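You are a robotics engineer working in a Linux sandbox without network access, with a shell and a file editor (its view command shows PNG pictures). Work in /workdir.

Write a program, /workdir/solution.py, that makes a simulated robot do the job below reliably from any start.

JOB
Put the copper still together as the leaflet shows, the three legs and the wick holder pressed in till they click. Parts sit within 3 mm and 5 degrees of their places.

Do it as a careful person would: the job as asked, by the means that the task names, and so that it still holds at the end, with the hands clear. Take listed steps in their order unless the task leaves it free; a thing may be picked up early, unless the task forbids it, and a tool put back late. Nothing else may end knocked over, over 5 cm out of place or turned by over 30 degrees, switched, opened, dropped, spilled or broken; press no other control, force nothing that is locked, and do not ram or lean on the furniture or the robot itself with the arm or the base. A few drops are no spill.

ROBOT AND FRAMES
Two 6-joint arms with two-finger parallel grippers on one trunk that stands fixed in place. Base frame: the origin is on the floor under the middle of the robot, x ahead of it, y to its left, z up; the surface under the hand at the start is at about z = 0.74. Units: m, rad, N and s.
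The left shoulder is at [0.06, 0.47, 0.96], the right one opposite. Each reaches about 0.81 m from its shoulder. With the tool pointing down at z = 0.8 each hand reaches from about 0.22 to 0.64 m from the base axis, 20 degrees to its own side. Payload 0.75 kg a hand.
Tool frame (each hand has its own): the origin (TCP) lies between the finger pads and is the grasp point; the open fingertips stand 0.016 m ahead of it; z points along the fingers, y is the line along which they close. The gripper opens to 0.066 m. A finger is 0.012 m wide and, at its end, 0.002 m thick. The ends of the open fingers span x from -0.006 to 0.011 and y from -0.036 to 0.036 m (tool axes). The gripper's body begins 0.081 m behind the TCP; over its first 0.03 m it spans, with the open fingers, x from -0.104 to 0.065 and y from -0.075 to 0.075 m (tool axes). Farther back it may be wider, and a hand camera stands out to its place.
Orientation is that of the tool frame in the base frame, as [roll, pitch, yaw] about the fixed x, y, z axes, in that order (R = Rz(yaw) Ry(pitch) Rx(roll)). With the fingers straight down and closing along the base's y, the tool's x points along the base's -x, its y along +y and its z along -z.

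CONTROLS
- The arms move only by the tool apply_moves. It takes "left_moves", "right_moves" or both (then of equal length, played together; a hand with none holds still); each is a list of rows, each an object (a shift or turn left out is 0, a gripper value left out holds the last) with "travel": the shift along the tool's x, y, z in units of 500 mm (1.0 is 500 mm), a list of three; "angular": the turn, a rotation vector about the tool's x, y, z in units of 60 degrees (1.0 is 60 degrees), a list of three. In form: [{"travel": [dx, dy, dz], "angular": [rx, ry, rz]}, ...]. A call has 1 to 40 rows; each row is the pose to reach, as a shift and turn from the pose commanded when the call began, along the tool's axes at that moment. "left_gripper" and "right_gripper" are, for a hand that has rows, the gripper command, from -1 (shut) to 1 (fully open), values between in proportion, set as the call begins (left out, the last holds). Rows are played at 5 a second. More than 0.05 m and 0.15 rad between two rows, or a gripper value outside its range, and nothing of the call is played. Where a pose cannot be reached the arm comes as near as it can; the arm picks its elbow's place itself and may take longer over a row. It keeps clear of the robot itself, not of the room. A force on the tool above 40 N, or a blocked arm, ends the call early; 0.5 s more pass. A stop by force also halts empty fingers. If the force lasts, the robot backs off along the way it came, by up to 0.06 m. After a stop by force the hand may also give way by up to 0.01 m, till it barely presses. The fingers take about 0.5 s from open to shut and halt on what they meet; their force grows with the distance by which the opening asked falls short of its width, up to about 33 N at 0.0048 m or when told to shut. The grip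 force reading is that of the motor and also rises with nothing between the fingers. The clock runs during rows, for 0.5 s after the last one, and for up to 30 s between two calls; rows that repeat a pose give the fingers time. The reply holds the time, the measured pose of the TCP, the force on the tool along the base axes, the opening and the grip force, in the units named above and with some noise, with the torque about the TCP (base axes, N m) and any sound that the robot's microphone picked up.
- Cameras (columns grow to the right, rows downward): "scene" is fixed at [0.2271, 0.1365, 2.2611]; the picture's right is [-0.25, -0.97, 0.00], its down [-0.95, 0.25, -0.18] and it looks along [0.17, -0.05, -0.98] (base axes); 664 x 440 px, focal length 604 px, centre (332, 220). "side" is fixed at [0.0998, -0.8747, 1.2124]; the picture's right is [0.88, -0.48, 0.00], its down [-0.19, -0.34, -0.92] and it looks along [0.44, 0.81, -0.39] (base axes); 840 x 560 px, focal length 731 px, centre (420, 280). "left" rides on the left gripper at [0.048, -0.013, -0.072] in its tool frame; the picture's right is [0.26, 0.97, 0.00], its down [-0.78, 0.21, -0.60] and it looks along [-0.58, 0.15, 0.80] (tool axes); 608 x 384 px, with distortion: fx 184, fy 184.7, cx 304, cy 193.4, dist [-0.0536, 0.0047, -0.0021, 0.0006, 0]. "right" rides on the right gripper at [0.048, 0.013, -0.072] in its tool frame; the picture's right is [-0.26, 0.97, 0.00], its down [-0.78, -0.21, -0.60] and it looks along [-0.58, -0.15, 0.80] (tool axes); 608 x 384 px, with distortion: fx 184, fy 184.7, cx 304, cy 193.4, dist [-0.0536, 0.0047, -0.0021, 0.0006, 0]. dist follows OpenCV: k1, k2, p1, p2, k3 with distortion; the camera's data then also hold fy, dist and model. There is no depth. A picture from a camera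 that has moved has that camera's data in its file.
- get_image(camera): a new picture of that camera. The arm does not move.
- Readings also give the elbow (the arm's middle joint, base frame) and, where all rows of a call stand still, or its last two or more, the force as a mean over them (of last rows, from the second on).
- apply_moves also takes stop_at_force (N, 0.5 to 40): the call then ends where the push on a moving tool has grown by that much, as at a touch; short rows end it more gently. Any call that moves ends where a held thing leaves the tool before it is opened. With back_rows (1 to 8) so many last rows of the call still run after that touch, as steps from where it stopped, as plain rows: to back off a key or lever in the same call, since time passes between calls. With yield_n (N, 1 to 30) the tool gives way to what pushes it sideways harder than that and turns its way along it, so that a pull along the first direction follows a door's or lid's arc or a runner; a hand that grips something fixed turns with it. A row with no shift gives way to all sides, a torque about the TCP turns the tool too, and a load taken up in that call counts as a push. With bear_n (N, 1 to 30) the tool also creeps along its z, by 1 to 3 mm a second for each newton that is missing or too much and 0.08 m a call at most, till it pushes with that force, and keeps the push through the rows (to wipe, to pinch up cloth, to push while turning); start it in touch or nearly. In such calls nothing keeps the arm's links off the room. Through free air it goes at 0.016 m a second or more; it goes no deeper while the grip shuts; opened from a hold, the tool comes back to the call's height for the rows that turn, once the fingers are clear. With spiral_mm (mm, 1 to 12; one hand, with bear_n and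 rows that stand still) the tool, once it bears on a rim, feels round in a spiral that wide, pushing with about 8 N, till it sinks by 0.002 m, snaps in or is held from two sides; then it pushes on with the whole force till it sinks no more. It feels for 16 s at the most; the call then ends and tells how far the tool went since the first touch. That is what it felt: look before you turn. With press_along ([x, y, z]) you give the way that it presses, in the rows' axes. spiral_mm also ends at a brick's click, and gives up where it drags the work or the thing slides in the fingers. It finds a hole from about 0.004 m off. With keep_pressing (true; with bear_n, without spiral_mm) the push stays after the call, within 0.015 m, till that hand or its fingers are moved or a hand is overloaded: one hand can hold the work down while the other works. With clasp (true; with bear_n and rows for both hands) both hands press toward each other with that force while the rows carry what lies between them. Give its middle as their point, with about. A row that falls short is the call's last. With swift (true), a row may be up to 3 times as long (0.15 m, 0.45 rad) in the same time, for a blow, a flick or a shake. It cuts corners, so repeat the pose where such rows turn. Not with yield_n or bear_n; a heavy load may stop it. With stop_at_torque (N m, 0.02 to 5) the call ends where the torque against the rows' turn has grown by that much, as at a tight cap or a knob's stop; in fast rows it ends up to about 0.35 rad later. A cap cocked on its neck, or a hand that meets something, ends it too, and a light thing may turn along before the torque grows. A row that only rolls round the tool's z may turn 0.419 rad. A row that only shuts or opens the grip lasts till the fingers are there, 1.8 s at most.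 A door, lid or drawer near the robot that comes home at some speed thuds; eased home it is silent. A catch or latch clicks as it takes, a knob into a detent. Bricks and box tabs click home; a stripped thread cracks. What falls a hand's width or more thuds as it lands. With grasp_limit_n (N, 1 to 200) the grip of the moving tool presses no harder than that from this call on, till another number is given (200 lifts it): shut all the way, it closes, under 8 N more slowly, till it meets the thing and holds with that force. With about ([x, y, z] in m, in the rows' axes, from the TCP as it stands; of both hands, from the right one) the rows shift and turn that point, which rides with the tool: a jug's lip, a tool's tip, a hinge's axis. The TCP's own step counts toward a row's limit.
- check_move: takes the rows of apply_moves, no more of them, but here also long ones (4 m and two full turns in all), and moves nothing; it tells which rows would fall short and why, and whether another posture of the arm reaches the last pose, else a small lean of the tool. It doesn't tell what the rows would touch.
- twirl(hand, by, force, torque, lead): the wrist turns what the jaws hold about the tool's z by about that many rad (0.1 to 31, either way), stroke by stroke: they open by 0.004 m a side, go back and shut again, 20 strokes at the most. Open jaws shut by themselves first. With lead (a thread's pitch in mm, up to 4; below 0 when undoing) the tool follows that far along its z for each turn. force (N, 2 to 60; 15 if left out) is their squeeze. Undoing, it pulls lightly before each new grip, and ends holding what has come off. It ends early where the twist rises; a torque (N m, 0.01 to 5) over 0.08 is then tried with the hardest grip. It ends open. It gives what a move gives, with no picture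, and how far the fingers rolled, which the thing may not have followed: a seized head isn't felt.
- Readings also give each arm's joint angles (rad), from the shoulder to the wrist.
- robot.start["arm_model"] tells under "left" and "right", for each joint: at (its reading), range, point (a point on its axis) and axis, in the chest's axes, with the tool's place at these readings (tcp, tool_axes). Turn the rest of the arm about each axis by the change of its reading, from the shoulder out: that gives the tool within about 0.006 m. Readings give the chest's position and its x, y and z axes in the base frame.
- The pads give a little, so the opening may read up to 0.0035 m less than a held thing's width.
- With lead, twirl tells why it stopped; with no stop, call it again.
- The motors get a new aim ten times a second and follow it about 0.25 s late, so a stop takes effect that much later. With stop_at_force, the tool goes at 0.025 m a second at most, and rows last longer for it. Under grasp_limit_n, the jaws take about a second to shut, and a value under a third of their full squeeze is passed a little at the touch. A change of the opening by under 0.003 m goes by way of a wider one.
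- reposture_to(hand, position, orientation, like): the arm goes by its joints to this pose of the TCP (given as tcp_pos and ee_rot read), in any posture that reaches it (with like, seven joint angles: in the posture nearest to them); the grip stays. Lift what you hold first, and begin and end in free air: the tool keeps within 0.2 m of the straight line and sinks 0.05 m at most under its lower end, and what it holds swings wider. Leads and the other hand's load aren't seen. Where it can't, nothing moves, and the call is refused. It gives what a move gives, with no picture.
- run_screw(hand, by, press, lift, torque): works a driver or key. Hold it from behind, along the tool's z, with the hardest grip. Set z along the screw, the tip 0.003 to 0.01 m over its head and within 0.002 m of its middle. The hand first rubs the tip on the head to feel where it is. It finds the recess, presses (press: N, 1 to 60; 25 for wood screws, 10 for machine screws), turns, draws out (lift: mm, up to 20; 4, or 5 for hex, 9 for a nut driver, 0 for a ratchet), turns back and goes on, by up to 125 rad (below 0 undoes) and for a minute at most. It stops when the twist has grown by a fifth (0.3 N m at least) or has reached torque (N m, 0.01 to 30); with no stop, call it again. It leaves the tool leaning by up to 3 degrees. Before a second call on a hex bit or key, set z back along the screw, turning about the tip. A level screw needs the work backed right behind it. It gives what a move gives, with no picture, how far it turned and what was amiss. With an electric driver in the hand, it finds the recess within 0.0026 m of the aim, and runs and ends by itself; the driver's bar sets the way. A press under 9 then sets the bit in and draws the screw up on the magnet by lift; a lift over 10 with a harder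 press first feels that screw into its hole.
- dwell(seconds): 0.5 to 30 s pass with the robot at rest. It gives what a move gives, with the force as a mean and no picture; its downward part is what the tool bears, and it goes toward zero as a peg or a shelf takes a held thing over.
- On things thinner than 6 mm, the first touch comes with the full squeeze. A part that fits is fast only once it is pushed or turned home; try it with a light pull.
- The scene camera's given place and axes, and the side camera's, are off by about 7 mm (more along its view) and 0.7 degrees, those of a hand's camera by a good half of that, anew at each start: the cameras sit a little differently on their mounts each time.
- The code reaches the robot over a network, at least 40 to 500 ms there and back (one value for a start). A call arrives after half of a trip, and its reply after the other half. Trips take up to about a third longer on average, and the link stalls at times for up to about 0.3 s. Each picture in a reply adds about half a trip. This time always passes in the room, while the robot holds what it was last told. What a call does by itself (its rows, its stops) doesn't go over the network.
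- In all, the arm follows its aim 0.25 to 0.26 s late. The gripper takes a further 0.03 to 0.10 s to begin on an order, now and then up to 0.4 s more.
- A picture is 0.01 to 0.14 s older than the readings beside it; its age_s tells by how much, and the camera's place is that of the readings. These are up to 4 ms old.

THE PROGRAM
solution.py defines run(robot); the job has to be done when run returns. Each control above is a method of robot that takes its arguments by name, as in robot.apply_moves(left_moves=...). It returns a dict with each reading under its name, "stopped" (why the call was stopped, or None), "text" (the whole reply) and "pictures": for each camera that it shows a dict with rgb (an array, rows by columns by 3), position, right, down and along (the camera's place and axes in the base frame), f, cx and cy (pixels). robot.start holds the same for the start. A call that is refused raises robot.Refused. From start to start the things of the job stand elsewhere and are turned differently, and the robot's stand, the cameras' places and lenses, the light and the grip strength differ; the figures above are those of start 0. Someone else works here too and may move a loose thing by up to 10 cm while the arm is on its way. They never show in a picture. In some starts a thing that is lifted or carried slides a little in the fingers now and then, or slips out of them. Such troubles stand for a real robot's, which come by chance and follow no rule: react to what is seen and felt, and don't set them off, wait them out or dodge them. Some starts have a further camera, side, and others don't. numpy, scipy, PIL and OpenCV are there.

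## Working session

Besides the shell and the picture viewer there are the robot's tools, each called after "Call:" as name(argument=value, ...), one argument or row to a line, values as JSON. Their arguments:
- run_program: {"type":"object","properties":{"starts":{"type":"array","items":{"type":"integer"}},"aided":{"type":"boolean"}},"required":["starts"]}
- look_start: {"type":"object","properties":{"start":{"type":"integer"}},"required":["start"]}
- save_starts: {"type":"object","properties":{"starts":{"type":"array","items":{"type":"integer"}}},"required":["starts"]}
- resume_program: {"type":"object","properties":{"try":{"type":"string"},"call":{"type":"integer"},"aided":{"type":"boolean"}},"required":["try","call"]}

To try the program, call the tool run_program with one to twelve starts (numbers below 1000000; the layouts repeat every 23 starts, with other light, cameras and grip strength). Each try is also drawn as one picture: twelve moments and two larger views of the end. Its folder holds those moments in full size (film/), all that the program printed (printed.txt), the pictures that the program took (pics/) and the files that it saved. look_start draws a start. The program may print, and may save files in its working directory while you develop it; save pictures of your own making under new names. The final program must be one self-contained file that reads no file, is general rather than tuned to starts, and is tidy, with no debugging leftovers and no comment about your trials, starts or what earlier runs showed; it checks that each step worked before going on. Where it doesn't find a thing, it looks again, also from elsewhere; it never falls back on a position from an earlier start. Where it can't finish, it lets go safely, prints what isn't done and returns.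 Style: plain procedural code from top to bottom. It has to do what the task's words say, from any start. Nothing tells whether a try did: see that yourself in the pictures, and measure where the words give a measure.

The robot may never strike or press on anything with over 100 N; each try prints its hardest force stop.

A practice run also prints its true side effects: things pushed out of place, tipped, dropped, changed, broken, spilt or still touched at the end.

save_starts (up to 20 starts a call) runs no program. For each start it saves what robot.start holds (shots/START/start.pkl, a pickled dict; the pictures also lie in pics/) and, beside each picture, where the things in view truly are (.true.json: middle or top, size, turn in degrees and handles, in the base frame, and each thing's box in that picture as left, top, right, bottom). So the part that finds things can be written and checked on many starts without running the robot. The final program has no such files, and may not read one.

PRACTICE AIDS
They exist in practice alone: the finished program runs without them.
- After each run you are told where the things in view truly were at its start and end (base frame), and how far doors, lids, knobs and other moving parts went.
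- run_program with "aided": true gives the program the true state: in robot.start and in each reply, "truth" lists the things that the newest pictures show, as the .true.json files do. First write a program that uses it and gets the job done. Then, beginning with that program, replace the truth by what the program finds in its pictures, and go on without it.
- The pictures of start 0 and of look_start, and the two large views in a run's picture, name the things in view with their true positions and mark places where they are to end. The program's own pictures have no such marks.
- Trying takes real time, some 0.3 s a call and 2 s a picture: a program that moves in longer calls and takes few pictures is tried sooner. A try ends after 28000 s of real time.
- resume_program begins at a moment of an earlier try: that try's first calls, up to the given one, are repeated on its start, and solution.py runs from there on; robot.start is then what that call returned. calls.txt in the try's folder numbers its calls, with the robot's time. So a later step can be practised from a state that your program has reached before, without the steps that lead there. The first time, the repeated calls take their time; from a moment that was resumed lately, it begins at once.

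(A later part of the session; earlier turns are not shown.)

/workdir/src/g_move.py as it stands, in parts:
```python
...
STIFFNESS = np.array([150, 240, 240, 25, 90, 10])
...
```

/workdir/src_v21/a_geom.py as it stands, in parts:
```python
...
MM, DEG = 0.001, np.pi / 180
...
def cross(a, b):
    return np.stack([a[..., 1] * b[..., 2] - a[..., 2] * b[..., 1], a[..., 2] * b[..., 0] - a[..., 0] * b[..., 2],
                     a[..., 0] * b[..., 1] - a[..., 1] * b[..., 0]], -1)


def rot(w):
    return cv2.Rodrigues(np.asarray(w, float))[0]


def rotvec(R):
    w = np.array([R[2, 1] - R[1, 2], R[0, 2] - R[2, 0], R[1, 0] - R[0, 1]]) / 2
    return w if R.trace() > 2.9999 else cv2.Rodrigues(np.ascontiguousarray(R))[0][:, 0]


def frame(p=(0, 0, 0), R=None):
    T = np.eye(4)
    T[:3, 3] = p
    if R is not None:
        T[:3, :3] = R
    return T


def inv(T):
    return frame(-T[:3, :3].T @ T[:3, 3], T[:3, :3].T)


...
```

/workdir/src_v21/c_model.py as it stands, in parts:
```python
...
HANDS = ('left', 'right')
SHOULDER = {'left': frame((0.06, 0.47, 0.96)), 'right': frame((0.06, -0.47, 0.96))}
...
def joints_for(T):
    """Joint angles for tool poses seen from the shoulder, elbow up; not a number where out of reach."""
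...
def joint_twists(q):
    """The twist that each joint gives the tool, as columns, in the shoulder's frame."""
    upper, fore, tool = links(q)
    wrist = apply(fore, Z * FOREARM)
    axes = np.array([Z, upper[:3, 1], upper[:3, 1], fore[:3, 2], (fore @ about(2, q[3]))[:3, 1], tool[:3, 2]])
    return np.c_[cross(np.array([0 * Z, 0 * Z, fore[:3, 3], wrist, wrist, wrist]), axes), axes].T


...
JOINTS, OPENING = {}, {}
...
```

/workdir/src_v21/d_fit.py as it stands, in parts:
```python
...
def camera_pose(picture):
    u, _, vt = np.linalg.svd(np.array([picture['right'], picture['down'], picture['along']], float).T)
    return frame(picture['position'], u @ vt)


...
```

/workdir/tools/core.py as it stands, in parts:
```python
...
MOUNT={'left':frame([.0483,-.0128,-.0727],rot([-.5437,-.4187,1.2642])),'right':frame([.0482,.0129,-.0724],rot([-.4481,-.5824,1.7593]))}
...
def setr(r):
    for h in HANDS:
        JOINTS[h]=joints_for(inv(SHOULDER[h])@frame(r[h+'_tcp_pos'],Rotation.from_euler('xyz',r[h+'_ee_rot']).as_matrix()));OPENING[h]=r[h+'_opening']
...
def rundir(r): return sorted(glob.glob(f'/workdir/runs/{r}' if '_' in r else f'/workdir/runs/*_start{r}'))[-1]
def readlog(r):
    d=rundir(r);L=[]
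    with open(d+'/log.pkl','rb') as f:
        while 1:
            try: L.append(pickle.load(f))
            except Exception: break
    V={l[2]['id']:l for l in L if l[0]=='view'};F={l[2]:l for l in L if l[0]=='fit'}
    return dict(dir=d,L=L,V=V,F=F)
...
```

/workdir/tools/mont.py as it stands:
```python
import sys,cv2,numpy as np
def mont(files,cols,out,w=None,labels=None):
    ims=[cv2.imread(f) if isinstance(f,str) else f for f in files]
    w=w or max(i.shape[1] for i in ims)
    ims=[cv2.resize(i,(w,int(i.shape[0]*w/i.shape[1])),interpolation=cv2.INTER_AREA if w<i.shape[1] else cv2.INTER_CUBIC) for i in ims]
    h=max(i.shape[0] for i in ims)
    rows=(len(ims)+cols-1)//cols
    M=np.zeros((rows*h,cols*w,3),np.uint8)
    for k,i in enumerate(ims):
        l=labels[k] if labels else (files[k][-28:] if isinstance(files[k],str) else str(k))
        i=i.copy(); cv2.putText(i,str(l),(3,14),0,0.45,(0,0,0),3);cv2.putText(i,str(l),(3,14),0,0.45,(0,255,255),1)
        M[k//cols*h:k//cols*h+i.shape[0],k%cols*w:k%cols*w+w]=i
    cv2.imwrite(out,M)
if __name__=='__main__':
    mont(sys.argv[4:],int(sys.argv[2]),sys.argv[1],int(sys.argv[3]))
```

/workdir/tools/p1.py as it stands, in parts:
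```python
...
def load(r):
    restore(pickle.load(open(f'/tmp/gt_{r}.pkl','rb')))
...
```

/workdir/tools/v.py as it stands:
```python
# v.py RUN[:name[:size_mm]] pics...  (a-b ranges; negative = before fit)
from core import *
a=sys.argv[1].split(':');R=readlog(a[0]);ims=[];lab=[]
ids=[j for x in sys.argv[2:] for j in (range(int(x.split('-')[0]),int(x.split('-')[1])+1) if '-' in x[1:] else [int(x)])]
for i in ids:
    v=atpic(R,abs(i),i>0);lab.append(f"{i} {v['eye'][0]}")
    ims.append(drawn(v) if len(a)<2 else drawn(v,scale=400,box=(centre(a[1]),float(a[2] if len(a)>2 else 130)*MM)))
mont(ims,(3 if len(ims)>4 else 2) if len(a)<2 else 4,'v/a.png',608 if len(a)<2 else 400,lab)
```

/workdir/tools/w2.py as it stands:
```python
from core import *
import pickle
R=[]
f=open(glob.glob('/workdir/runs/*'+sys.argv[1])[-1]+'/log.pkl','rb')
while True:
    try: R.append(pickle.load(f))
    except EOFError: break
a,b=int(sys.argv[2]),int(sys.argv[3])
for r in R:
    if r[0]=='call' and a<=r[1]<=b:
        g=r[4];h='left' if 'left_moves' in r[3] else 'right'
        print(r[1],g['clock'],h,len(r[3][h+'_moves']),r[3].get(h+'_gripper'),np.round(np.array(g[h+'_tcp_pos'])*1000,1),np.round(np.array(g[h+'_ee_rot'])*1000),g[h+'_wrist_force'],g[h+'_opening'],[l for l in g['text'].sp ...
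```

```bash
cd /workdir/tools; export OPENBLAS_NUM_THREADS=1; cat > w5.py <<'EOF'
from core import *
def leads(run,a,b,h):
    R=readlog(run);F={r[1]:r for r in R['L'] if r[0]=='follow'}
    for r in R['L']:
        if r[0]=='call' and a<=r[1]<=b and h+'_moves' in r[3]:
            g=r[4];setr(g);q=JOINTS[h];p=np.array(g[h+'_tcp_pos'])-SHOULDER[h][:3,3]
            f=np.array(g[h+'_wrist_force']);t=np.array(g[h+'_wrist_torque'])
            tau=-joint_twists(q).T@np.r_[f,t+cross(p,f)]
            nxt=min([k for k in F if k>r[1] and F[k][2]==h],default=None)
            last=r[3][h+'_moves'][-1]
            print(r[1],'q',(q*1000).round(),'true lead',(tau/STIFFNESS*1000).round(),'row',(np.array(last['travel'])*500).round(1),(np.array(last['angular'])*1047).round(), 'believed next',nxt,nxt and (F[nxt][4]*1000).round())
leads(sys.argv[1],int(sys.argv[2]),int(sys.argv[3]),sys.argv[4])
EOF
python3 w5.py 024_start110 74 98 left; python3 w5.py 020_start75 70 84 left;  python3 w5.py 022_start98 528 542 right
```

```text
75 q [ -398.   995.   822.  -498.  1027. -2010.] true lead [  9.  -6. -14. -12. -33.  -7.] row [-258.5 -129.9 -160.9] [ 1019.    30. -1706.] believed next 79 [-1. 17.  6. -4. -3. -1.]
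79 q [ -399.  1011.   827.  -513.   986. -1983.] true lead [-2. 10.  7.  8.  6. -1.] row [-8.  -2.1 10.7] [10.  2.  8.] believed next 82 [ 1. 20. 11. -1. -3.  1.]
82 q [ -396.  1011.   836.  -516.   992. -1979.] true lead [-7.  1. 13.  6. 34. -2.] row [ 15.9  -4.9 -23.7] [22. 22. 14.] believed next 85 [  2. -24.   4.   1.   2.  -1.]
85 q [ -396.  1019.   834.  -520.   982. -1974.] true lead [  6.   1. -10.  -2. -29.   5.] row [-19.4   4.2  28.2] [-22. -17. -12.] believed next 86 [ 1. 28. -3. -4. -7.  8.]
86 q [ -396.  1021.   836.  -526.   970. -1968.] true lead [  2.  16.   4.  12. -11.  -5.] row [-4.8  1.7  4.9] [-5. -5. -5.] believed next 87 [ 1. 31.  6.  0. -3.  5.]
87 q [ -396.  1021.   838.  -528.   967. -1969.] true lead [-3. 24. 14. 25.  7. -3.] row [-0.9  0.6  1.2] [ 1. -5. -1.] believed next 96 [ 2. 46. 20. 26. 10.  5.]
90 q [ -396.  1021.   842.  -521.   970. -1969.] true lead [ 3. 26. 14. 38.  2.  6.] row [-8.6  2.7  4.8] [-13. -24.   0.] believed next 96 [ 2. 46. 20. 26. 10.  5.]
93 q [ -398.  1027.   838.  -511.   973. -1975.] true lead [ 8. 29. 17. 54.  8.  6.] row [-11.2   3.8   7.5] [-15. -30.   4.] believed next 96 [ 2. 46. 20. 26. 10.  5.]
96 q [ -396.  1029.   805.  -507.   988. -1980.] true lead [-2.  3.  5.  4.  9.  0.] row [ 29.8  -9.7 -28.2] [47. 63.  9.] believed next 98 [-2. -2. 25. -4. -6.  5.]
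97 q [ -396.  1028.   814.  -507.   977. -1979.] true lead [ 0.  4.  6. 10. 11. -1.] row [0. 0. 0.] [0. 0. 0.] believed next 98 [-2. -2. 25. -4. -6.  5.]
98 q [ -397.   977.   759.  -475.  1072. -2040.] true lead [ -3. -13.  -7. -18.  -2.   1.] row [ 39.5  -7.9 -56.5] [30. 24. 15.] believed next 103 [  0. -18.   8.  -1.  -2.   2.]
70 q [-467.  406. 1852.   19.  896.   73.] true lead [ -2. -11.  -5.  -7.   3.  -4.] row [ -7.3   0.7 -65.8] [ -5. -36.  -1.] believed next 72 [ -0. -18.  -4.  -0.   1.   0.]
72 q [-602. 1047.  689.   21. 1407. -186.] true lead [-2.  5.  4. -2.  3. -3.] row [-176.2  -63.6   33.4] [  -4.   27. -132.] believed next 76 [ 1. 20. -5. -1.  2.  0.]
76 q [-602. 1071.  696.   13. 1379. -186.] true lead [-1.  7.  4. -6.  0. -1.] row [ 0.  -1.7 15.5] [8. 2. 1.] believed next 79 [ 1. 20.  6. -2. -6.  3.]
79 q [-601. 1096.  674.   14. 1383. -186.] true lead [  2.  -7. -16.   7. -40.   2.] row [-1.9  1.6  6.3] [-5. -3. -2.] believed next 82 [  1.  14.  11.   4. -13.  -0.]
82 q [-601. 1102.  645.   15. 1402. -187.] true lead [ -0.  -6.  -7.  -1. -14.  -0.] row [ -2.4  -1.5 -11.4] [  6. -11.  -0.] believed next 84 [  0.  -6.  29.  -1. -16.   0.]
83 q [-601. 1102.  647.   15. 1398. -186.] true lead [ 0.  5.  7. -2. 13. -0.] row [0. 0. 0.] [0. 0. 0.] believed next 84 [  0.  -6.  29.  -1. -16.   0.]
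84 q [-601. 1077.  550.   17. 1527. -187.] true lead [ 3. -9. -4.  7.  2. -2.] row [ -6.1   0.1 -65.4] [  4. -31.  -3.] believed next 89 [  1. -21.   5.  -1.   1.  -2.]
530 q [ 921. 1031.  595. -886. 1034. 1348.] true lead [-19.   2.   8.  -2.  28.   0.] row [ 7.4 -2.3  6.7] [-1.  1. -2.] believed next 531 [ -1. -24.  29.  -8. -20.  17.]
531 q [ 921. 1034.  617. -897. 1017. 1366.] true lead [-1.  9.  5. 16.  1.  3.] row [29.2 -5.6 18.9] [ 25.  25. -31.] believed next 532 [-1. 22. 13. -1. -8.  8.]
532 q [ 921. 1037.  638. -912. 1001. 1392.] true lead [-6. 15. 11. 25. 12.  1.] row [ 7.2 -0.9  4.9] [0. 0. 0.] believed next 533 [-1. 26.  8.  3. -6.  4.]
533 q [ 922. 1038.  648. -922.  995. 1403.] true lead [-14.  19.  14.  25.  14.  -3.] row [ 3.5 -0.6  2.4] [0. 4. 3.] believed next 534 [-2. 28.  5. 13. -5.  1.]
534 q [ 920. 1039.  650. -916.  990. 1406.] true lead [-9. 12. 11. 22. 15. -2.] row [ 1.8 -0.5  1.5] [0. 1. 1.] believed next 535 [-2. 29.  6.  5. -4.  3.]
535 q [ 921. 1039.  656. -922.  987. 1411.] true lead [-6. 13. 10. 19. 10. -5.] row [ 0.2  0.8 -1.1] [-0. -1. -3.] believed next 536 [ 0. 29. -1. 10.  1. -3.]
536 q [ 920. 1043.  646. -913.  994. 1400.] true lead [ 22.  -0.  -8.   4. -32.   0.] row [-2.9  0.4 -1.1] [-1. -3.  3.] believed next 537 [ 0. 25.  1.  2. -2.  4.]
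537 q [ 920. 1042.  649. -913.  992. 1401.] true lead [ 11.   3.  -2.   7. -13.  -4.] row [ 2.4 -0.2  0.9] [-1.  0. -3.] believed next 540 [ 1. 26.  7. -2. -6.  8.]
540 q [ 921. 1043.  630. -909. 1006. 1390.] true lead [ 21.  -6. -13. -10. -38.   5.] row [-17.    2.2 -10.2] [-11. -15.  15.] believed next 542 [-2. -2. 18.  1. -8.  7.]
541 q [ 922. 1043.  631. -914. 1000. 1394.] true lead [-11.   6.   9.  12.  22.   0.] row [0. 0. 0.] [0. 0. 0.] believed next 542 [-2. -2. 18.  1. -8.  7.]
542 q [ 921. 1024.  506. -851. 1088. 1269.] true lead [-20.  -2.   7.  -9.  35.   1.] row [-56.1   7.2 -38.5] [-16. -21.  18.] believed next 546 [ -0. -14.  -7.   1.   5.   3.]
```

```bash
cd /workdir/tools; export OPENBLAS_NUM_THREADS=1; cat > w6.py <<'EOF'
from core import *
def pose(g,h): return frame(g[h+'_tcp_pos'],Rotation.from_euler('xyz',g[h+'_ee_rot']).as_matrix())
for run in sys.argv[1:]:
  R=readlog(run);C=[r for r in R['L'] if r[0]=='call']
  for h in HANDS:
    for hyp in ('cmd','meas','meas t'):
        T=None;E=[]
        for r in C:
            g=r[4]
            if T is None:
                if h+'_moves' in r[3]: T=pose(g,h);M=T
                continue
            if h+'_moves' in r[3]:
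                last=r[3][h+'_moves'][-1];t=np.array(last['travel'])*.5;w=np.array(last['angular'])*60*DEG
                Ra=T[:3,:3] if hyp=='cmd' else M[:3,:3]
                Rb=M[:3,:3] if hyp=='meas' else T[:3,:3]
                T=frame(T[:3,3]+Ra@t,rot(Rb@w)@T[:3,:3])
                if g['stopped']: T=pose(g,h)
                E.append(np.r_[(T-pose(g,h))[:3,3]*1000,rotvec(T[:3,:3]@pose(g,h)[:3,:3].T)*1000])
            M=pose(g,h)
        E=np.array(E);print(run,h,hyp,len(E),[np.median(e,0).round() for e in np.array_split(E,4)])
EOF
python3 w6.py 024_start111 024_start114
```

```text
024_start111 left cmd 256 [array([  1.,  -4.,   4.,  -9., -13.,  -3.]), array([  1.,  -4.,   6.,  -8., -10.,  -2.]), array([  0.,  -3.,   6., -10., -15.,  -0.]), array([ 1., -1., -1., -0.,  0.,  4.])]
024_start111 left meas 256 [array([ -5.,  -6.,  33., -34., -46., -35.]), array([-19.,  -3.,  64., -46., -67., -32.]), array([ -8.,  -3.,  59.,   0., -36.,   3.]), array([ 13.,  -7.,  25.,  14., -72.,  -9.])]
024_start111 left meas t 256 [array([ -5.,  -6.,  33.,  -9., -13.,  -3.]), array([-19.,  -3.,  64.,  -8., -10.,  -2.]), array([ -8.,  -3.,  59., -10., -15.,  -0.]), array([13., -7., 25., -0.,  0.,  4.])]
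024_start111 right cmd 156 [array([-1.,  2.,  4., 15., -2., -3.]), array([  2.,   6.,   9.,  24., -10.,  -1.]), array([  1.,   3.,  10.,  24., -12.,  -1.]), array([ 1.,  2.,  8., 22., -8., -1.])]
024_start111 right meas 156 [array([  1.,  12.,  37.,  20., -28.,  34.]), array([ -1.,  18.,  64.,  46., -37.,  38.]), array([ -1.,  17.,  76.,  31., -53.,  41.]), array([ -1.,  13.,  79.,  10., -67.,  29.])]
024_start111 right meas t 156 [array([ 1., 12., 37., 15., -2., -3.]), array([ -1.,  18.,  64.,  24., -10.,  -1.]), array([ -1.,  17.,  76.,  24., -12.,  -1.]), array([-1., 13., 79., 22., -8., -1.])]
024_start114 left cmd 209 [array([  2.,  -4.,   1., -11.,  -1.,  -4.]), array([  0.,  -4.,   1., -13.,   1.,  -4.]), array([  1.,  -4.,  11., -19., -12.,  -4.]), array([ -1.,  -2.,   5., -18.,   0.,  -5.])]
024_start114 left meas 209 [array([  0.,  -6.,  32., -42., -12., -40.]), array([  -4.,   -5.,   56., -127.,   -7.,  -48.]), array([  -3.,   -3.,   84., -141.,  -91.,  -55.]), array([   0.,  -13.,   94., -152.,  -34.,  -66.])]
024_start114 left meas t 209 [array([  0.,  -6.,  32., -11.,  -1.,  -4.]), array([ -4.,  -5.,  56., -13.,   1.,  -4.]), array([ -3.,  -3.,  84., -19., -12.,  -4.]), array([  0., -13.,  94., -18.,   0.,  -5.])]
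024_start114 right cmd 162 [array([-3.,  3.,  3., 11., -2.,  2.]), array([ -3.,   3.,   7.,  15., -10.,   2.]), array([ -2.,   2.,   9.,  14., -13.,   1.]), array([ -3.,   2.,   6.,  16., -10.,   2.])]
024_start114 right meas 162 [array([ -1.,  12.,  41.,  20., -31.,  16.]), array([ -8.,  14.,  60.,  27., -82.,   6.]), array([-12.,   9.,  62.,   9., -92.,   5.]), array([ -11.,    5.,   76.,   51., -101.,   -8.])]
024_start114 right meas t 162 [array([-1., 12., 41., 11., -2.,  2.]), array([ -8.,  14.,  60.,  15., -10.,   2.]), array([-12.,   9.,  62.,  14., -13.,   1.]), array([-11.,   5.,  76.,  16., -10.,   2.])]
```

```bash
cd /workdir/tools; export OPENBLAS_NUM_THREADS=1; cat > w7.py <<'EOF'
from core import *
def pose(g,h): return frame(g[h+'_tcp_pos'],Rotation.from_euler('xyz',g[h+'_ee_rot']).as_matrix())
def track(run,h):
    R=readlog(run);C=[r for r in R['L'] if r[0]=='call'];F={r[1]:r for r in R['L'] if r[0]=='follow' and r[2]==h}
    T=None;out=[]
    for r in C:
        g=r[4]
        if T is None: T=START[h] if h+'_moves' in r[3] else None
        if h+'_moves' in r[3]:
            last=r[3][h+'_moves'][-1];T=T@frame(np.array(last['travel'])*.5,rot(np.array(last['angular'])*60*DEG))
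            if g['stopped']: T=pose(g,h)
            q=joints_for(inv(SHOULDER[h])@pose(g,h));out.append((r[1],q,joints_for(inv(SHOULDER[h])@T)-q,F.get(r[1])))
    return out
if __name__=='__main__':
    run,a,b,h=sys.argv[1],int(sys.argv[2]),int(sys.argv[3]),sys.argv[4]
    print(os.listdir(rundir(run))[:0],[f for f in os.listdir(rundir(run)) if not f.startswith('v')])
EOF
python3 w7.py 024_start110 74 98 left; ls /workdir/runs/024_start110/pics | head -5; ls /workdir/shots | head -30; head -c 600 /workdir/runs/024_start110/pics/000_left.json
```

```text
[] ['film', 'calls.txt', 'solution.py', 'trace.txt', 'printed.txt', 'pics', 'log.pkl', 'film.png']
000_left.json
000_left.png
000_right.json
000_right.png
000_scene.json
0
1
10
11
12
13
14
15
16
17
18
19
2
20
21
22
23
24
25
26
27
28
29
3
30
31
32
33
34
35
{"position": [0.2767, 0.1311, 1.0753], "right": [-0.2561, 0.9666, 0.0109], "down": [0.7805, 0.2002, 0.5922], "along": [0.5703, 0.1602, -0.8057], "f": 184.0, "cx": 304.0, "cy": 193.4, "fy": 184.7, "dist": [-0.0536, 0.0047, -0.0021, 0.0006, 0], "model": "radial", "age_s": 0.042}
```

```bash
cd /workdir/tools; export OPENBLAS_NUM_THREADS=1; cat > w7.py <<'EOF'
from core import *
def pose(g,h): return frame(g[h+'_tcp_pos'],Rotation.from_euler('xyz',g[h+'_ee_rot']).as_matrix())
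def track(run,h):
    R=readlog(run);C=[r for r in R['L'] if r[0]=='call'];F={r[1]:r for r in R['L'] if r[0]=='follow' and r[2]==h}
    T=camera_pose(json.load(open(rundir(run)+f'/pics/000_{h}.json')))@inv(MOUNT[h]);out=[]
    for r in C:
        g=r[4]
        if h+'_moves' in r[3]:
            last=r[3][h+'_moves'][-1];T=T@frame(np.array(last['travel'])*.5,rot(np.array(last['angular'])*60*DEG))
            if g['stopped']: T=pose(g,h)
            q=joints_for(inv(SHOULDER[h])@pose(g,h));out.append((r[1],q,joints_for(inv(SHOULDER[h])@T)-q,F.get(r[1])))
    return out
if __name__=='__main__':
    run,a,b,h=sys.argv[1],int(sys.argv[2]),int(sys.argv[3]),sys.argv[4]
    for n,q,l,f in track(run,h):
        if a<=n<=b: print(n,(q*1000).round(),'true lead',(l*1000).round(),'believed before',f and (f[4]*1000).round())
EOF
python3 w7.py 024_start110 60 110 left;python3 w7.py 020_start75 66 90 left; python3 w7.py 022_start98 524 546 right
```

```text
60 [-546. 1008.  735.   34. 1036.  -91.] true lead [ -0. -44.   0.  10.  -6.   2.] believed before [-0.  3. -8.  0. 14. -2.]
63 [-547. 1005.  733.   39. 1040.  -92.] true lead [  1. -41.   2.   6. -10.   3.] believed before None
65 [-411.  494. 1857. -111. 1286. -189.] true lead [  4. -22.   4.   8.  -0.  -9.] believed before [  3. -17.  -1.  -5.  -0.   4.]
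67 [-412.  568. 1857. -111. 1237. -184.] true lead [ 4. 16. -7.  7. -3.  0.] believed before [  2. -17.   6.  -4.  -5.  -2.]
69 [-411.  632. 1853. -116. 1174. -174.] true lead [  5.  15. -10.   8.  -0.  -0.] believed before [ 1. 18. -4. -3. -5.  4.]
71 [-411.  633. 1851. -117. 1172. -171.] true lead [ 6. 14. -7.  9.  2. -4.] believed before None
72 [-411.  634. 1850. -117. 1172. -171.] true lead [ 6. 14. -6.  9.  1. -4.] believed before None
73 [-412.  512. 1850. -113. 1298. -188.] true lead [  3. -21.  -4.  13.   1.  -6.] believed before [ 3. 17. -3. -2. -2.  1.]
75 [ -398.   995.   822.  -498.  1027. -2010.] true lead [ -0.   7.  -7.   0. -10.  -0.] believed before [ -0. -18.  -2.   3.   2.  -2.]
79 [ -399.  1011.   827.  -513.   986. -1983.] true lead [ 4.  7.  4.  7. -6.  0.] believed before [-1. 17.  6. -4. -3. -1.]
82 [ -396.  1011.   836.  -516.   992. -1979.] true lead [  4. -39.  -3.  11.  -0.  -5.] believed before [ 1. 20. 11. -1. -3.  1.]
85 [ -396.  1019.   834.  -520.   982. -1974.] true lead [  4.  13.  -9.   6. -10.   4.] believed before [  2. -24.   4.   1.   2.  -1.]
86 [ -396.  1021.   836.  -526.   970. -1968.] true lead [ 4. 16. -1. 10. -6.  2.] believed before [ 1. 28. -3. -4. -7.  8.]
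87 [ -396.  1021.   838.  -528.   967. -1969.] true lead [ 2. 17.  1. 17. -5. -1.] believed before [ 1. 31.  6.  0. -3.  5.]
90 [ -396.  1021.   842.  -521.   970. -1969.] true lead [ 3. 25.  1. 26.  1. -4.] believed before None
93 [ -398.  1027.   838.  -511.   973. -1975.] true lead [ 5. 31. 14. 36.  6.  2.] believed before None
96 [ -396.  1029.   805.  -507.   988. -1980.] true lead [  1. -17.  26.   6. -19.   2.] believed before [ 2. 46. 20. 26. 10.  5.]
97 [ -396.  1028.   814.  -507.   977. -1979.] true lead [  1. -16.  17.   7.  -8.   2.] believed before None
98 [ -397.   977.   759.  -475.  1072. -2040.] true lead [ -0. -48.   9.   8. -11.   1.] believed before [-2. -2. 25. -4. -6.  5.]
101 [ -398.   970.   760.  -474.  1069. -2041.] true lead [  1. -41.   7.   6.  -9.   2.] believed before None
103 [-557.  728. 1245.   65.  498.   78.] true lead [ -1. -33.   1.  17.  -4.  -4.] believed before [  0. -18.   8.  -1.  -2.   2.]
105 [-551.  769. 1262.   71.  445.   76.] true lead [  4.  16.  -4.  19.  -0. -12.] believed before [ -4. -23.   9.   5.  -6.  -1.]
107 [-548.  818. 1260.   72.  406.   77.] true lead [ 6. 13. -9. 13. -1. -8.] believed before [ 2. 22.  7. -2. -4.  0.]
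109 [-548.  819. 1259.   76.  407.   68.] true lead [ 6. 13. -8. 10. -1.  1.] believed before None
110 [-548.  820. 1258.   73.  408.   69.] true lead [ 6. 12. -7. 12. -2.  0.] believed before None
66 [-468.  511. 1870.   17.  763.   70.] true lead [ 2. 11.  8.  3. -6.  3.] believed before [-1. 16.  6. -1. -5. -3.]
68 [-467.  512. 1871.   19.  762.   71.] true lead [ 2. 11.  8.  1. -5.  2.] believed before None
69 [-467.  512. 1871.   19.  762.   71.] true lead [ 2. 11.  8.  1. -5.  2.] believed before None
70 [-467.  406. 1852.   19.  896.   73.] true lead [ -1. -27.  -9.   1.   3.  -2.] believed before [ 3. 15.  7.  0. -5.  1.]
72 [-602. 1047.  689.   21. 1407. -186.] true lead [-1. 14. -7. -2.  2.  0.] believed before [ -0. -18.  -4.  -0.   1.   0.]
76 [-602. 1071.  696.   13. 1379. -186.] true lead [ 0. 11. -5. -2. -1.  3.] believed before [ 1. 20. -5. -1.  2.  0.]
79 [-601. 1096.  674.   14. 1383. -186.] true lead [  0.   2.   6.   3. -12.   1.] believed before [ 1. 20.  6. -2. -6.  3.]
82 [-601. 1102.  645.   15. 1402. -187.] true lead [ -1. -17.  23.  -1. -18.   2.] believed before [  1.  14.  11.   4. -13.  -0.]
83 [-601. 1102.  647.   15. 1398. -186.] true lead [ -1. -17.  22.  -2. -14.   1.] believed before None
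84 [-601. 1077.  550.   17. 1527. -187.] true lead [ -1. -51.  15.  -1. -13.   1.] believed before [  0.  -6.  29.  -1. -16.   0.]
87 [-602. 1073.  551.   19. 1524. -186.] true lead [  0. -47.  14.  -4. -10.  -0.] believed before None
89 [-610.  899.  882.   40. 1258. -203.] true lead [ -2. -43.  18.  -1. -11.   1.] believed before [  1. -21.   5.  -1.   1.  -2.]
524 [ 919. 1033.  585. -864. 1043. 1337.] true lead [ 3.  6. 21.  3.  2.  4.] believed before None
527 [ 921. 1034.  575. -875. 1050. 1336.] true lead [  3. -54.  40. -18. -21.  12.] believed before [ 3. 27. 14.  9.  2.  2.]
530 [ 921. 1031.  595. -886. 1034. 1348.] true lead [ -1. -49.  49. -19. -28.  23.] believed before [  2. -27.  17.  -7. -11.   6.]
531 [ 921. 1034.  617. -897. 1017. 1366.] true lead [ -1.  -3.  34. -13. -17.  15.] believed before [ -1. -24.  29.  -8. -20.  17.]
532 [ 921. 1037.  638. -912. 1001. 1392.] true lead [ -1.   0.  29.  -8. -14.  10.] believed before [-1. 22. 13. -1. -8.  8.]
533 [ 922. 1038.  648. -922.  995. 1403.] true lead [ -3.   3.  26.   1. -14.   7.] believed before [-1. 26.  8.  3. -6.  4.]
534 [ 920. 1039.  650. -916.  990. 1406.] true lead [ -2.   3.  27.  -7. -13.  10.] believed before [-2. 28.  5. 13. -5.  1.]
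535 [ 921. 1039.  656. -922.  987. 1411.] true lead [ 0.  3. 19. -1. -7.  3.] believed before [-2. 29.  6.  5. -4.  3.]
536 [ 920. 1043.  646. -913.  994. 1400.] true lead [  0.  -1.  21.  -9. -11.  11.] believed before [ 0. 29. -1. 10.  1. -3.]
537 [ 920. 1042.  649. -913.  992. 1401.] true lead [  1.  -0.  29. -15. -15.  16.] believed before [ 0. 25.  1.  2. -2.  4.]
540 [ 921. 1043.  630. -909. 1006. 1390.] true lead [ -1. -27.  40. -16. -23.  17.] believed before [ 1. 26.  7. -2. -6.  8.]
541 [ 922. 1043.  631. -914. 1000. 1394.] true lead [ -2. -27.  38. -11. -16.  14.] believed before None
542 [ 921. 1024.  506. -851. 1088. 1269.] true lead [ -0. -53.  34. -11. -15.   9.] believed before [-2. -2. 18.  1. -8.  7.]
545 [ 921. 1016.  509. -850. 1087. 1263.] true lead [  0. -45.  32. -13. -14.  16.] believed before None
546 [ 720.  184. 2205. -685. 1131. -676.] true lead [ -5. -21.  11. -10.   4.  -5.] believed before [ -0. -14.  -7.   1.   5.   3.]
```

```bash
cd /workdir; grep -l "heard: pop" runs/0*/trace.txt; for f in $(grep -l "heard: pop" runs/02*/trace.txt); do grep -B14 -A8 "heard: pop" $f | cut -c1-150; done; grep -n "STEP third leg" -A60 runs/024_start113/trace.txt | cut -c1-150 | grep -v "pick\|wider" | head -60; sed -n 60,200p src/a_geom.py
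```

```text
runs/018_start5/trace.txt
runs/019_start62/trace.txt
runs/022_start96/trace.txt
[185 p82 407s] pick third leg 0.77 [ 14.1   3.3  50.2 -11.6   2.8   5.5]
[187 p83 410s] pick third leg 0.78 [ 8.6 -3.3 23.2  2.7 -0.6  0.8]
[189 p84 413s] pick third leg 0.8 [-0.1 -0.4 -0.1  1.1  0.4 -2.3]
[191 p84 417s] shut 14.6 23.1
[193 p85 419s] lifted 14.6 0.74 [-0.6  0.2  0.4 15.  14.6 -4.9]
[198 p87 438s] check 0.64 0.62 0.62 [-0.2 -2.8 24.6 -9.6 -3.2  0. ]
[201 p89 443s] check 0.58 0.63 0.63 [-0.3 -1.5 15.  -0.4  2.2 -0. ]
[204 p91 446s] check 0.6 0.63 0.63 [-0.  -0.9 15.9  1.   1.3 -0. ]
[205 p91 449s] down [-0.  -0.5  9.2 -2.5 -3.3  0. ] [ -2.7  18.6   7.7  -1.9 -13.4   2.4] [-9.3, 7.9, 1.0]
[206 p91 451s] down [-0.1 -0.1  4.  -0.5 -1.4 -0. ] [ -1.7  23.4  10.6  -3.2 -10.3   6.8] [2.2, -0.5, 2.6]
[207 p91 452s] down [-0.2 -0.1  1.1 -0.5 -1.4  0. ] [ -1.6  24.   13.9  -2.3 -14.7   4.5] [2.7, -1.5, 5.1]
[208 p91 454s] REPLY ['heard: snap']
[208 p91 454s] down [-0.3 -0.1  0.1  1.5 -1.5 -0. ] [ -2.5  22.8  10.    0.8 -10.    2.2] [7.0, -3.5, 10.0]
[210 p93 454s] check 0.63 0.64 0.64 [ 0.  -0.2 -0.  -3.1  0.4 -0. ]
[211 p93 458s] REPLY ['heard: pop']
[215 p95 462s] check 0.6 0.63 0.63 [-0.1 -0.3  0.  -9.   3.7  0. ]
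[215 p95 462s] PLACED third leg 0.35 0.03 0.56 [-27.2 -25.9  11. ] [-27.2 -25.9  11. ]
[215 p95 462s] STEP ring
[215 p95 462s] plan ring left -2.72 False
[218 p96 474s] pick ring 0.85 [ 2.9  3.5 54.9 -9.6 12.7 -2.4]
[220 p97 477s] pick ring 0.81 [-1.3 -1.2 24.2 -0.9 -1.5  1.8]
[222 p98 480s] pick ring 0.78 [-1.3 -0.8  0.1  1.  -5.2  3.6]
[224 p99 482s] pick ring 0.78 [ 0.5 -0.4 -0.1 -0.6  3.3  1.1]
110:[190 p83 326s] STEP third leg
111-[190 p83 326s] plan third leg left -0.89 False
115-[200 p86 344s] shut 14.5 31.4
116-[202 p87 346s] lifted 14.4 0.65 [ -0.6   0.2   0.1  -2.  -20.9   0.4]
118-[206 p89 355s] check 0.59 0.66 0.66 [ -0.5  -0.3   7.1 -21.1   2.1   0. ]
119-[207 p89 360s] down [-0.4 -0.3  9.5  2.8 -1.2 -0. ] [ -2.8  -5.8   6.3   3.8 -18.1  -6.4] [8.1, -13.1, -0.9]
120-[208 p89 361s] down [-0.4 -1.2  8.2  3.3  1.7  0. ] [  0.3  37.  -12.2  -1.8  -7.3  -4.1] [-1.4, 2.2, 1.7]
121-[210 p91 361s] check 0.58 0.66 0.66 [-0.6 -0.4  8.1 10.3 -0.1  0. ]
122-[211 p91 363s] push 6 [-0.3, 0.5, 1.8] [ 1.6 37.3 -4.9  0.3  0.3 -2.2]
124-[213 p93 363s] check 0.59 0.64 0.64 [ -0.3   0.9   3.  107.4 -20.8   0. ]
125-[214 p93 367s] push 10 [5.1, -10.6, 12.2] [ 0.7 48.8  7.9 -0.8  3.2 -6.9]
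127-[216 p95 367s] check 0.59 0.65 0.65 [  0.    1.2   1.2 158.2 -37.9   0. ]
128-[217 p95 370s] push 14 [5.6, -7.8, 15.2] [ 0.2 59.3 13.5 -2.   6.7  0.4]
130-[219 p97 370s] check 0.59 0.65 0.65 [  0.3   1.8   0.6 200.2 -54.1   0. ]
131-[220 p97 373s] push 18 [8.2, -15.1, 18.3] [ 0.1 71.7 15.1 -1.3 14.  -4.5]
133-[222 p99 373s] check 0.55 0.64 0.64 [  0.4   2.    1.  238.8 -64.2  -0. ]
135-[227 p101 381s] check 0.56 0.67 0.67 [-0.3  0.2  1.  -0.8  1.   0. ]
136-[227 p101 381s] PLACED third leg 0.39 1.01 0.07 [-26.6 -25.8  12. ] [-26.6 -25.8  12. ]
137-[227 p101 381s] STEP ring
138-[227 p101 381s] plan ring left -2.28 False
142-[237 p104 401s] shut 20.7 31.0
143-[239 p105 404s] lifted 20.7 0.81 [ 0.2  0.  -0.1  1.4 -6.1 23. ]
144-[243 p107 413s] check 0.72 0.64 0.64 [ -1.    1.3  21.9 -17.3  12.8   2.5]
145-[246 p109 417s] check 0.71 0.63 0.63 [ 1.1  2.1 16.7  8.4 -4.  -6.2]
146-[249 p111 419s] check 0.71 0.63 0.63 [-0.3  0.6 14.6  4.   1.6 -3.2]
147-[250 p111 421s] down [-0.3  1.   7.8  6.7 -0.1 -2.4] [-0.1 22.8  2.7 -4.8  3.9 -4.1] [1.6, -3.0, 2.4]
148-[251 p111 422s] down [-0.2  0.6  1.9  8.7 -0.3 -2.9] [-0.6 26.6 -1.7 -4.8  6.2 -3.9] [2.1, -2.2, 1.5]
149-[252 p111 423s] REPLY ['heard: snap']
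150-[252 p111 423s] down [-0.2  0.5  0.1  4.7 -0.4 -0.9] [-0.1 26.1 -6.1 -3.6  3.9 -2.8] [-4.4, 7.3, 3.2]
151-[254 p113 423s] check 0.73 0.64 0.64 [-0.4  0.4 -0.1  3.2 -1.3  0.6]
152-[259 p115 428s] check 0.72 0.64 0.64 [ -0.3   0.7  -0.1   1.3   1.5 -11.5]
153-[259 p115 428s] PLACED ring 1.31 -0.03 0.11 [-64.2  -4.1  89.1] [-64.2  -4.1  89.1]
154-[259 p115 428s] STEP pot
155-[259 p115 428s] plan pot left -0.59 False
159-[269 p118 448s] shut 56.2 31.1
160-[271 p119 450s] lifted 56.2 0.55 [-0.3 -0.   0.1 -4.2  0.8 -0. ]
161-[275 p121 462s] check 0.51 0.74 0.68 [-0.9 -1.2 26.   5.3  6.1  0. ]
162-[278 p123 466s] check 0.52 0.69 0.68 [ 2.1 -0.8 14.9  2.9 -3.2 -0. ]
163-[281 p125 467s] check 0.53 0.69 0.69 [ 0.4 -0.1 12.9 -1.4  0.3 -0. ]
164-[282 p125 469s] down [ 0.   0.1  5.9 -2.6 -0.4  0. ] [-2.5 25.1 -0.6  2.9  1.3 -1.4] [2.4, -3.3, 0.6]
165-[283 p125 470s] down [ 0.1 -0.  -0.1 -3.5 -0.9 -0. ] [-2.3 26.4  0.7  3.2 -0.4 -2.7] [2.4, -3.3, 2.6]
166-[285 p127 470s] check 0.49 0.72 0.67 [ 0.2 -0.3  0.  -7.  -2.7 -0. ]
167-[290 p129 476s] check 0.55 0.72 0.66 [ 0.2 -0.4  0.1 -7.6  3.3  0. ]
168-[290 p129 476s] PLACED pot 0.41 0.13 0.47 [-64.1  -4.5  86.5] [ 0.2  0.3 -2.6]
169-[290 p129 476s] STEP grid
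170-[290 p129 476s] plan grid left -2.45 False
    v, w = twist[:3], twist[3:]
    a = max(np.linalg.norm(w), 1e-4)
    wv = cross(w, v)
    return frame(v + (1 - np.cos(a)) / a ** 2 * wv + (a - np.sin(a)) / a ** 3 * cross(w, wv), rot(w))


def twist_of(T):
    return np.r_[T[:3, 3], rotvec(T[:3, :3])]


def adjoint(T):
    """Takes twists from a frame's own axes and origin to those of its parent."""
    A = np.zeros((6, 6))
    A[:3, :3] = A[3:, 3:] = T[:3, :3]
    A[:3, 3:] = cross(T[:3, 3], T[:3, :3].T).T
    return A


def about(axis, a):
    """Frames turned by the angles a about the x, y or z axis (0, 1 or 2)."""
    T = np.zeros(np.shape(a) + (4, 4)) + EYE
    i, j = (axis + 1) % 3, (axis + 2) % 3
    T[..., i, i] = T[..., j, j] = np.cos(a)
    T[..., j, i], T[..., i, j] = np.sin(a), -np.sin(a)
    return T


def blend(A, B, u):
    """The pose a fraction u of the straight way from A to B."""
    return frame(A[:3, 3] + u * (B - A)[:3, 3], rot(u * rotvec(B[:3, :3] @ A[:3, :3].T)) @ A[:3, :3])


def angle(a, b):
    return np.arctan2(np.linalg.norm(cross(a, b), axis=-1), np.sum(a * b, axis=-1))


def swing(a, b):
    """The shortest turn that takes direction a to direction b."""
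    axis = cross(a, b)
    if np.linalg.norm(axis) < 1e-9:
        axis = cross(a, X if abs(a[0]) < 0.9 else Y)
    return rot(unit(axis) * angle(a, b))


def heading(v):
    return np.arctan2(v[..., 1], v[..., 0])


def level(a):
    return np.stack([np.cos(a), np.sin(a), np.zeros_like(a, float)], -1)


def wrap(a):
    return (a + np.pi) % (2 * np.pi) - np.pi


def at(x=0.0, y=0.0, z=0.0, yaw=0.0):
    """A frame from millimetres and degrees."""
    return frame(np.array([x, y, z]) * MM, rot(Z * np.radians(yaw)))


# ---------------------------------------------------------------- solids

COPPER, BRASS, GREEN, STEEL, WHITE, BROWN, WALNUT, PINE, PAPER, DARK, NOTHING = range(11)


def lathe(rows, place=EYE, plain=0):
    """A turned solid. Rows are (radius, height[, material from this crease on]) in mm, anticlockwise round its section.
    Within the radius plain, its creases and rims don't show."""
    P = np.array([row[:2] for row in rows], float) * MM
    stuff = []
    for row in rows:
        stuff.append(row[2] if len(row) > 2 else stuff[-1])
    stuff = np.array(stuff)
    step = np.roll(P, -1, 0) - P
    normal = unit(np.c_[step[:, 1], -step[:, 0]])
    crease = (np.sum(normal * np.roll(normal, 1, 0), 1) < 0.8) | np.array([len(row) > 2 for row in rows])
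    middle = np.array([0, 0, (P[:, 1].min() + P[:, 1].max()) / 2])
    return dict(kind='lathe', P=P, step=step, normal=normal, stuff=stuff, place=place, drawn=True, hides=True,
                rim=P[:, 0] > plain * MM, crease=crease & (P[:, 0] > plain * MM), face=np.flatnonzero(2 * P[:, 0] + step[:, 0] > 0),
                middle=apply(place, middle), radius=np.hypot(P[:, 0], P[:, 1] - middle[2]).max())


def tube(a, b, radius, stuff):
    a, b = np.array(a, float), np.array(b, float)
    length = np.linalg.norm(b - a)
    return lathe([(0, 0, stuff), (radius, 0), (radius, length), (0, length)], frame(a * MM, swing(Z, unit(b - a))), np.inf)


def hull(points, stuff, drawn=True, hides=True):
    """A convex solid from its corners in mm."""
    P = np.array(points, float) * MM
    H = ConvexHull(P)
    lines = []
    for i, corners in enumerate(H.simplices):
        for k, j in enumerate(H.neighbors[i]):
            if j > i and H.equations[i, :3] @ H.equations[j, :3] < 0.99999:
                lines.append([*P[np.delete(corners, k)], H.equations[i, :3], H.equations[j, :3]])
    middle = (P.min(0) + P.max(0)) / 2
    return dict(kind='hull', P=P, planes=np.unique(H.equations.round(7), axis=0), lines=np.array(lines), stuff=stuff,
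                corners=P[H.simplices], place=EYE, drawn=drawn, hides=hides, middle=middle, radius=np.linalg.norm(P - middle, axis=1).max())


def block(xs, ys, zs, stuff, **more):
    return hull([(x, y, z) for x in xs for y in ys for z in zs], stuff, **more)


def mark(points, normal=Z):
    """A line drawn on a flat face, such as the mouth of a hole."""
    P = np.array(points, float) * MM
    lines = np.array([[a, b, normal, normal] for a, b in zip(P, P[1:])])
    return dict(kind='mark', P=P, lines=lines, place=EYE, drawn=True, hides=False, middle=P.mean(0),
                radius=np.linalg.norm(P - P.mean(0), axis=1).max())


def mouth(x, y, z, radius):
    solid = lathe([(radius, z, DARK), (radius + 0.01, z), (radius, z + 0.01)], at(x, y), np.inf)
    solid.update(hides=False, crease=np.array([True, False, False]), face=np.array([], int))
    return solid


def pierce(solid, origin, rays):
    """Distance along each ray to the solid, and the material there (solid's own frame)."""
    if solid['kind'] == 'hull':
        planes = solid['planes']
        rate = rays @ planes[:, :3].T + 1e-12
        t = -(planes[:, :3] @ origin + planes[:, 3]) / rate
        near = np.where(rate < 0, t, -np.inf).max(1)
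        far = np.where(rate > 0, t, np.inf).min(1)
        return np.where((near < far) & (near > 0), near, np.inf), np.full(len(rays), solid['stuff'])
    k = solid['face']
    P, step, (nr, nz) = solid['P'][k], solid['step'][k], solid['normal'][k].T
    c = nr * P[:, 0] + nz * (P[:, 1] - origin[2])
    flat, dot, dz = rays[:, :1] ** 2 + rays[:, 1:2] ** 2, rays[:, :2] @ origin[:2, None], rays[:, 2:]
    home = origin[:2] @ origin[:2]
    A = nr ** 2 * flat - (nz * dz) ** 2 + 1e-14
    B = nr ** 2 * dot + nz * c * dz
    root = B ** 2 - A * (nr ** 2 * home - c ** 2)
    t = (-B - np.sign(nr) * np.sqrt(np.maximum(root, 0))) / A
    r = np.sqrt(np.maximum(home + t * (2 * dot + t * flat), 0)) - P[:, 0]
    z = origin[2] + t * dz - P[:, 1]
```

```bash
cd /workdir; export OPENBLAS_NUM_THREADS=1; for f in runs/018_start5/trace.txt runs/019_start62/trace.txt; do grep -B5 -A5 "heard: pop" $f | cut -c1-150; grep -c snap $f; echo; done; sed -n 112,135p runs/024_start113/trace.txt | cut -c1-140; python3 tools/v.py "024_start113:third leg:170" 87-101; cd tools; python3 w2.py 024_start113 200 226
```

```text
[177 p81 367s] pick second leg 0.65 [-0.3 -0.3 51.1  1.1  3.3 -5.6]
[179 p82 370s] pick second leg 0.63 [-1.5  0.5 23.1 -1.7 -5.8  3.5]
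[181 p83 372s] pick second leg 0.65 [ 0.9 -0.1  2.   1.   1.3  2.3]
[183 p84 373s] pick second leg 0.67 [-0.1  0.6 -0.7 -2.1  1.  -4.4]
[185 p84 376s] shut 14.9 26.9
[186 p84 379s] REPLY ['heard: pop']
[187 p85 379s] wider second leg 0.55 0.55 -0.76
[187 p85 379s] lifted 14.9 0.55 [-0.   0.1 -0.1 -2.5  1.5  0. ]
[191 p87 391s] check 0.5 0.62 0.62 [ 2.1  0.7 34.1 -6.6 15.7  0. ]
[194 p89 395s] check 0.5 0.67 0.67 [ 0.7  0.6 21.9 -6.4  8.  -0. ]
[195 p89 397s] down [-0.   0.8 15.1 -0.7 -1.4 -0. ] [ -4.3 -20.2   4.9   4.1  -2.7  -5.2] [8.9, -4.6, -2.3]
--
[253 p117 478s] plan third leg left -1.44 False
[256 p118 484s] pick third leg 0.63 [-0.3 -1.3 51.2  5.   0.9  3.4]
[258 p119 487s] pick third leg 0.65 [ 0.4  0.7 24.8 -5.1  2.2 -3.9]
[260 p120 489s] pick third leg 0.64 [-0.2 -0.6  0.7  2.   1.1  1.8]
[262 p120 492s] shut 14.7 26.8
[263 p120 494s] REPLY ['heard: pop']
[264 p121 494s] lifted 14.7 0.59 [-0.5  0.3 -0.5  3.4  4.9 -0. ]
[268 p123 502s] check 0.53 0.68 0.68 [ 0.   0.1 34.2  1.8 -0.6  0. ]
[271 p125 506s] check 0.52 0.67 0.67 [-1.2 -1.2 22.7 -1.2  6.5  0. ]
[274 p127 508s] check 0.49 0.66 0.66 [-0.1  0.8 15.8  3.4  1.2 -0. ]
[275 p127 510s] down [ 0.3  0.   8.9  0.2 -1.4  0. ] [-0.1 22.4  5.9  3.4 -5.2 -2.4] [1.5, -2.1, 3.2]
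4

[258 p117 632s] plan second leg left -1.18 False
[262 p118 645s] pick second leg 0.51 [ 8.6 -0.4 48.8 -4.4  1.3  0.8]
[264 p119 648s] pick second leg 0.48 [ 6.8  0.6 24.9  3.6  4.9  1.2]
[266 p120 650s] pick second leg 0.44 [-0.  -0.8 -0.  -2.  -0.4  3.4]
[268 p120 653s] shut 14.6 32.6
[269 p120 656s] REPLY ['heard: pop']
[270 p121 656s] wider second leg 0.36 0.65 9.71
[270 p121 656s] lifted 14.3 0.65 [  3.   -0.1  10.4  -6.4 -12.6   1.1]
[274 p123 668s] check 0.67 0.58 0.58 [-3.  -0.1 27.5  6.3 -5.3  0. ]
[277 p125 673s] check 0.67 0.61 0.61 [-3.4  0.3 21.9  2.1  8.   0. ]
[280 p127 675s] check 0.64 0.62 0.62 [ 0.4  0.  16.3 -0.7 -1.6 -0. ]
5

[194 p84 338s] pick third leg 0.68 [ 11.6   2.2  51.7 -18.7   0.2  -5.7]
[196 p85 340s] pick third leg 0.7 [ 2.2  0.5 22.   2.3 -2.3  8.5]
[198 p86 341s] pick third leg 0.74 [-0.7  1.3 -0.6 -1.5 -0.5 -2.1]
[200 p86 344s] shut 14.5 31.4
[202 p87 346s] lifted 14.4 0.65 [ -0.6   0.2   0.1  -2.  -20.9   0.4]
[206 p89 355s] wider third leg 0.38 0.59 6.78
[206 p89 355s] check 0.59 0.66 0.66 [ -0.5  -0.3   7.1 -21.1   2.1   0. ]
[207 p89 360s] down [-0.4 -0.3  9.5  2.8 -1.2 -0. ] [ -2.8  -5.8   6.3   3.8 -18.1  -6.4] [8.1, -13.1, -0.9]
[208 p89 361s] down [-0.4 -1.2  8.2  3.3  1.7  0. ] [  0.3  37.  -12.2  -1.8  -7.3  -4.1] [-1.4, 2.2, 1.7]
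[210 p91 361s] check 0.58 0.66 0.66 [-0.6 -0.4  8.1 10.3 -0.1  0. ]
[211 p91 363s] push 6 [-0.3, 0.5, 1.8] [ 1.6 37.3 -4.9  0.3  0.3 -2.2]
[213 p93 363s] wider third leg 0.24 0.59 18.76
[213 p93 363s] check 0.59 0.64 0.64 [ -0.3   0.9   3.  107.4 -20.8   0. ]
[214 p93 367s] push 10 [5.1, -10.6, 12.2] [ 0.7 48.8  7.9 -0.8  3.2 -6.9]
[216 p95 367s] wider third leg 0.45 0.59 11.31
[216 p95 367s] check 0.59 0.65 0.65 [  0.    1.2   1.2 158.2 -37.9   0. ]
[217 p95 370s] push 14 [5.6, -7.8, 15.2] [ 0.2 59.3 13.5 -2.   6.7  0.4]
[219 p97 370s] wider third leg 0.47 0.59 9.14
[219 p97 370s] check 0.59 0.65 0.65 [  0.3   1.8   0.6 200.2 -54.1   0. ]
[220 p97 373s] push 18 [8.2, -15.1, 18.3] [ 0.1 71.7 15.1 -1.3 14.  -4.5]
[222 p99 373s] wider third leg 0.48 0.55 6.44
[222 p99 373s] check 0.55 0.64 0.64 [  0.4   2.    1.  238.8 -64.2  -0. ]
[227 p101 381s] wider third leg 0.16 0.56 19.52
[227 p101 381s] check 0.56 0.67 0.67 [-0.3  0.2  1.  -0.8  1.   0. ]
200 343.6 left 2 -1.0 [533.2 342.4 823. ] [-3112.   157.  2967.] [-1.6, 0.3, 3.5] 0.0145 []
201 346.0 left 9 None [530.2 343.  869.8] [-3109.   145.  2965.] [-1.8, 0.2, -5.7] 0.0144 []
203 351.6 left 19 None [372.4 -18.8 849.1] [-3126.   129.  2342.] [5.0, -10.6, 0.4] 0.0145 []
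204 355.4 right 15 None [ 296.3 -141.1  948.2] [-2621.   295. -1330.] [0.5, 1.1, 4.0] 0.0657 []
207 360.0 left 4 None [370.6 -16.7 850.8] [-3128.   152.  2340.] [8.1, -13.1, -0.9] 0.0145 []
208 361.4 left 4 None [369.7 -16.4 849.5] [-3131.   152.  2335.] [-1.4, 2.2, 1.7] 0.0145 []
211 363.4 left 4 None [366.  -11.9 844. ] [-3135.   131.  2330.] [-0.3, 0.5, 1.8] 0.0145 []
214 366.9 left 4 None [363.8  -9.2 841.9] [-3138.   119.  2321.] [5.1, -10.6, 12.2] 0.0145 []
217 370.0 left 4 None [362.1  -6.5 840.6] [-3140.   110.  2320.] [5.6, -7.8, 15.2] 0.0145 []
220 373.4 left 4 None [360.2  -4.4 839.9] [-3140.   105.  2314.] [8.2, -15.1, 18.3] 0.0145 []
223 377.0 left 4 None [359.5  -3.8 840.1] [-3140.   101.  2309.] [4.0, -8.0, -2.5] 0.0145 []
224 379.0 left 2 -0.039393939393939204 [359.3  -4.6 840.4] [-3140.   105.  2309.] [3.5, -6.5, 1.6] 0.0318 []
225 381.2 left 8 None [358.6  -2.  890.7] [-3141.   103.  2306.] [-0.2, 1.0, -5.4] 0.0318 []
```

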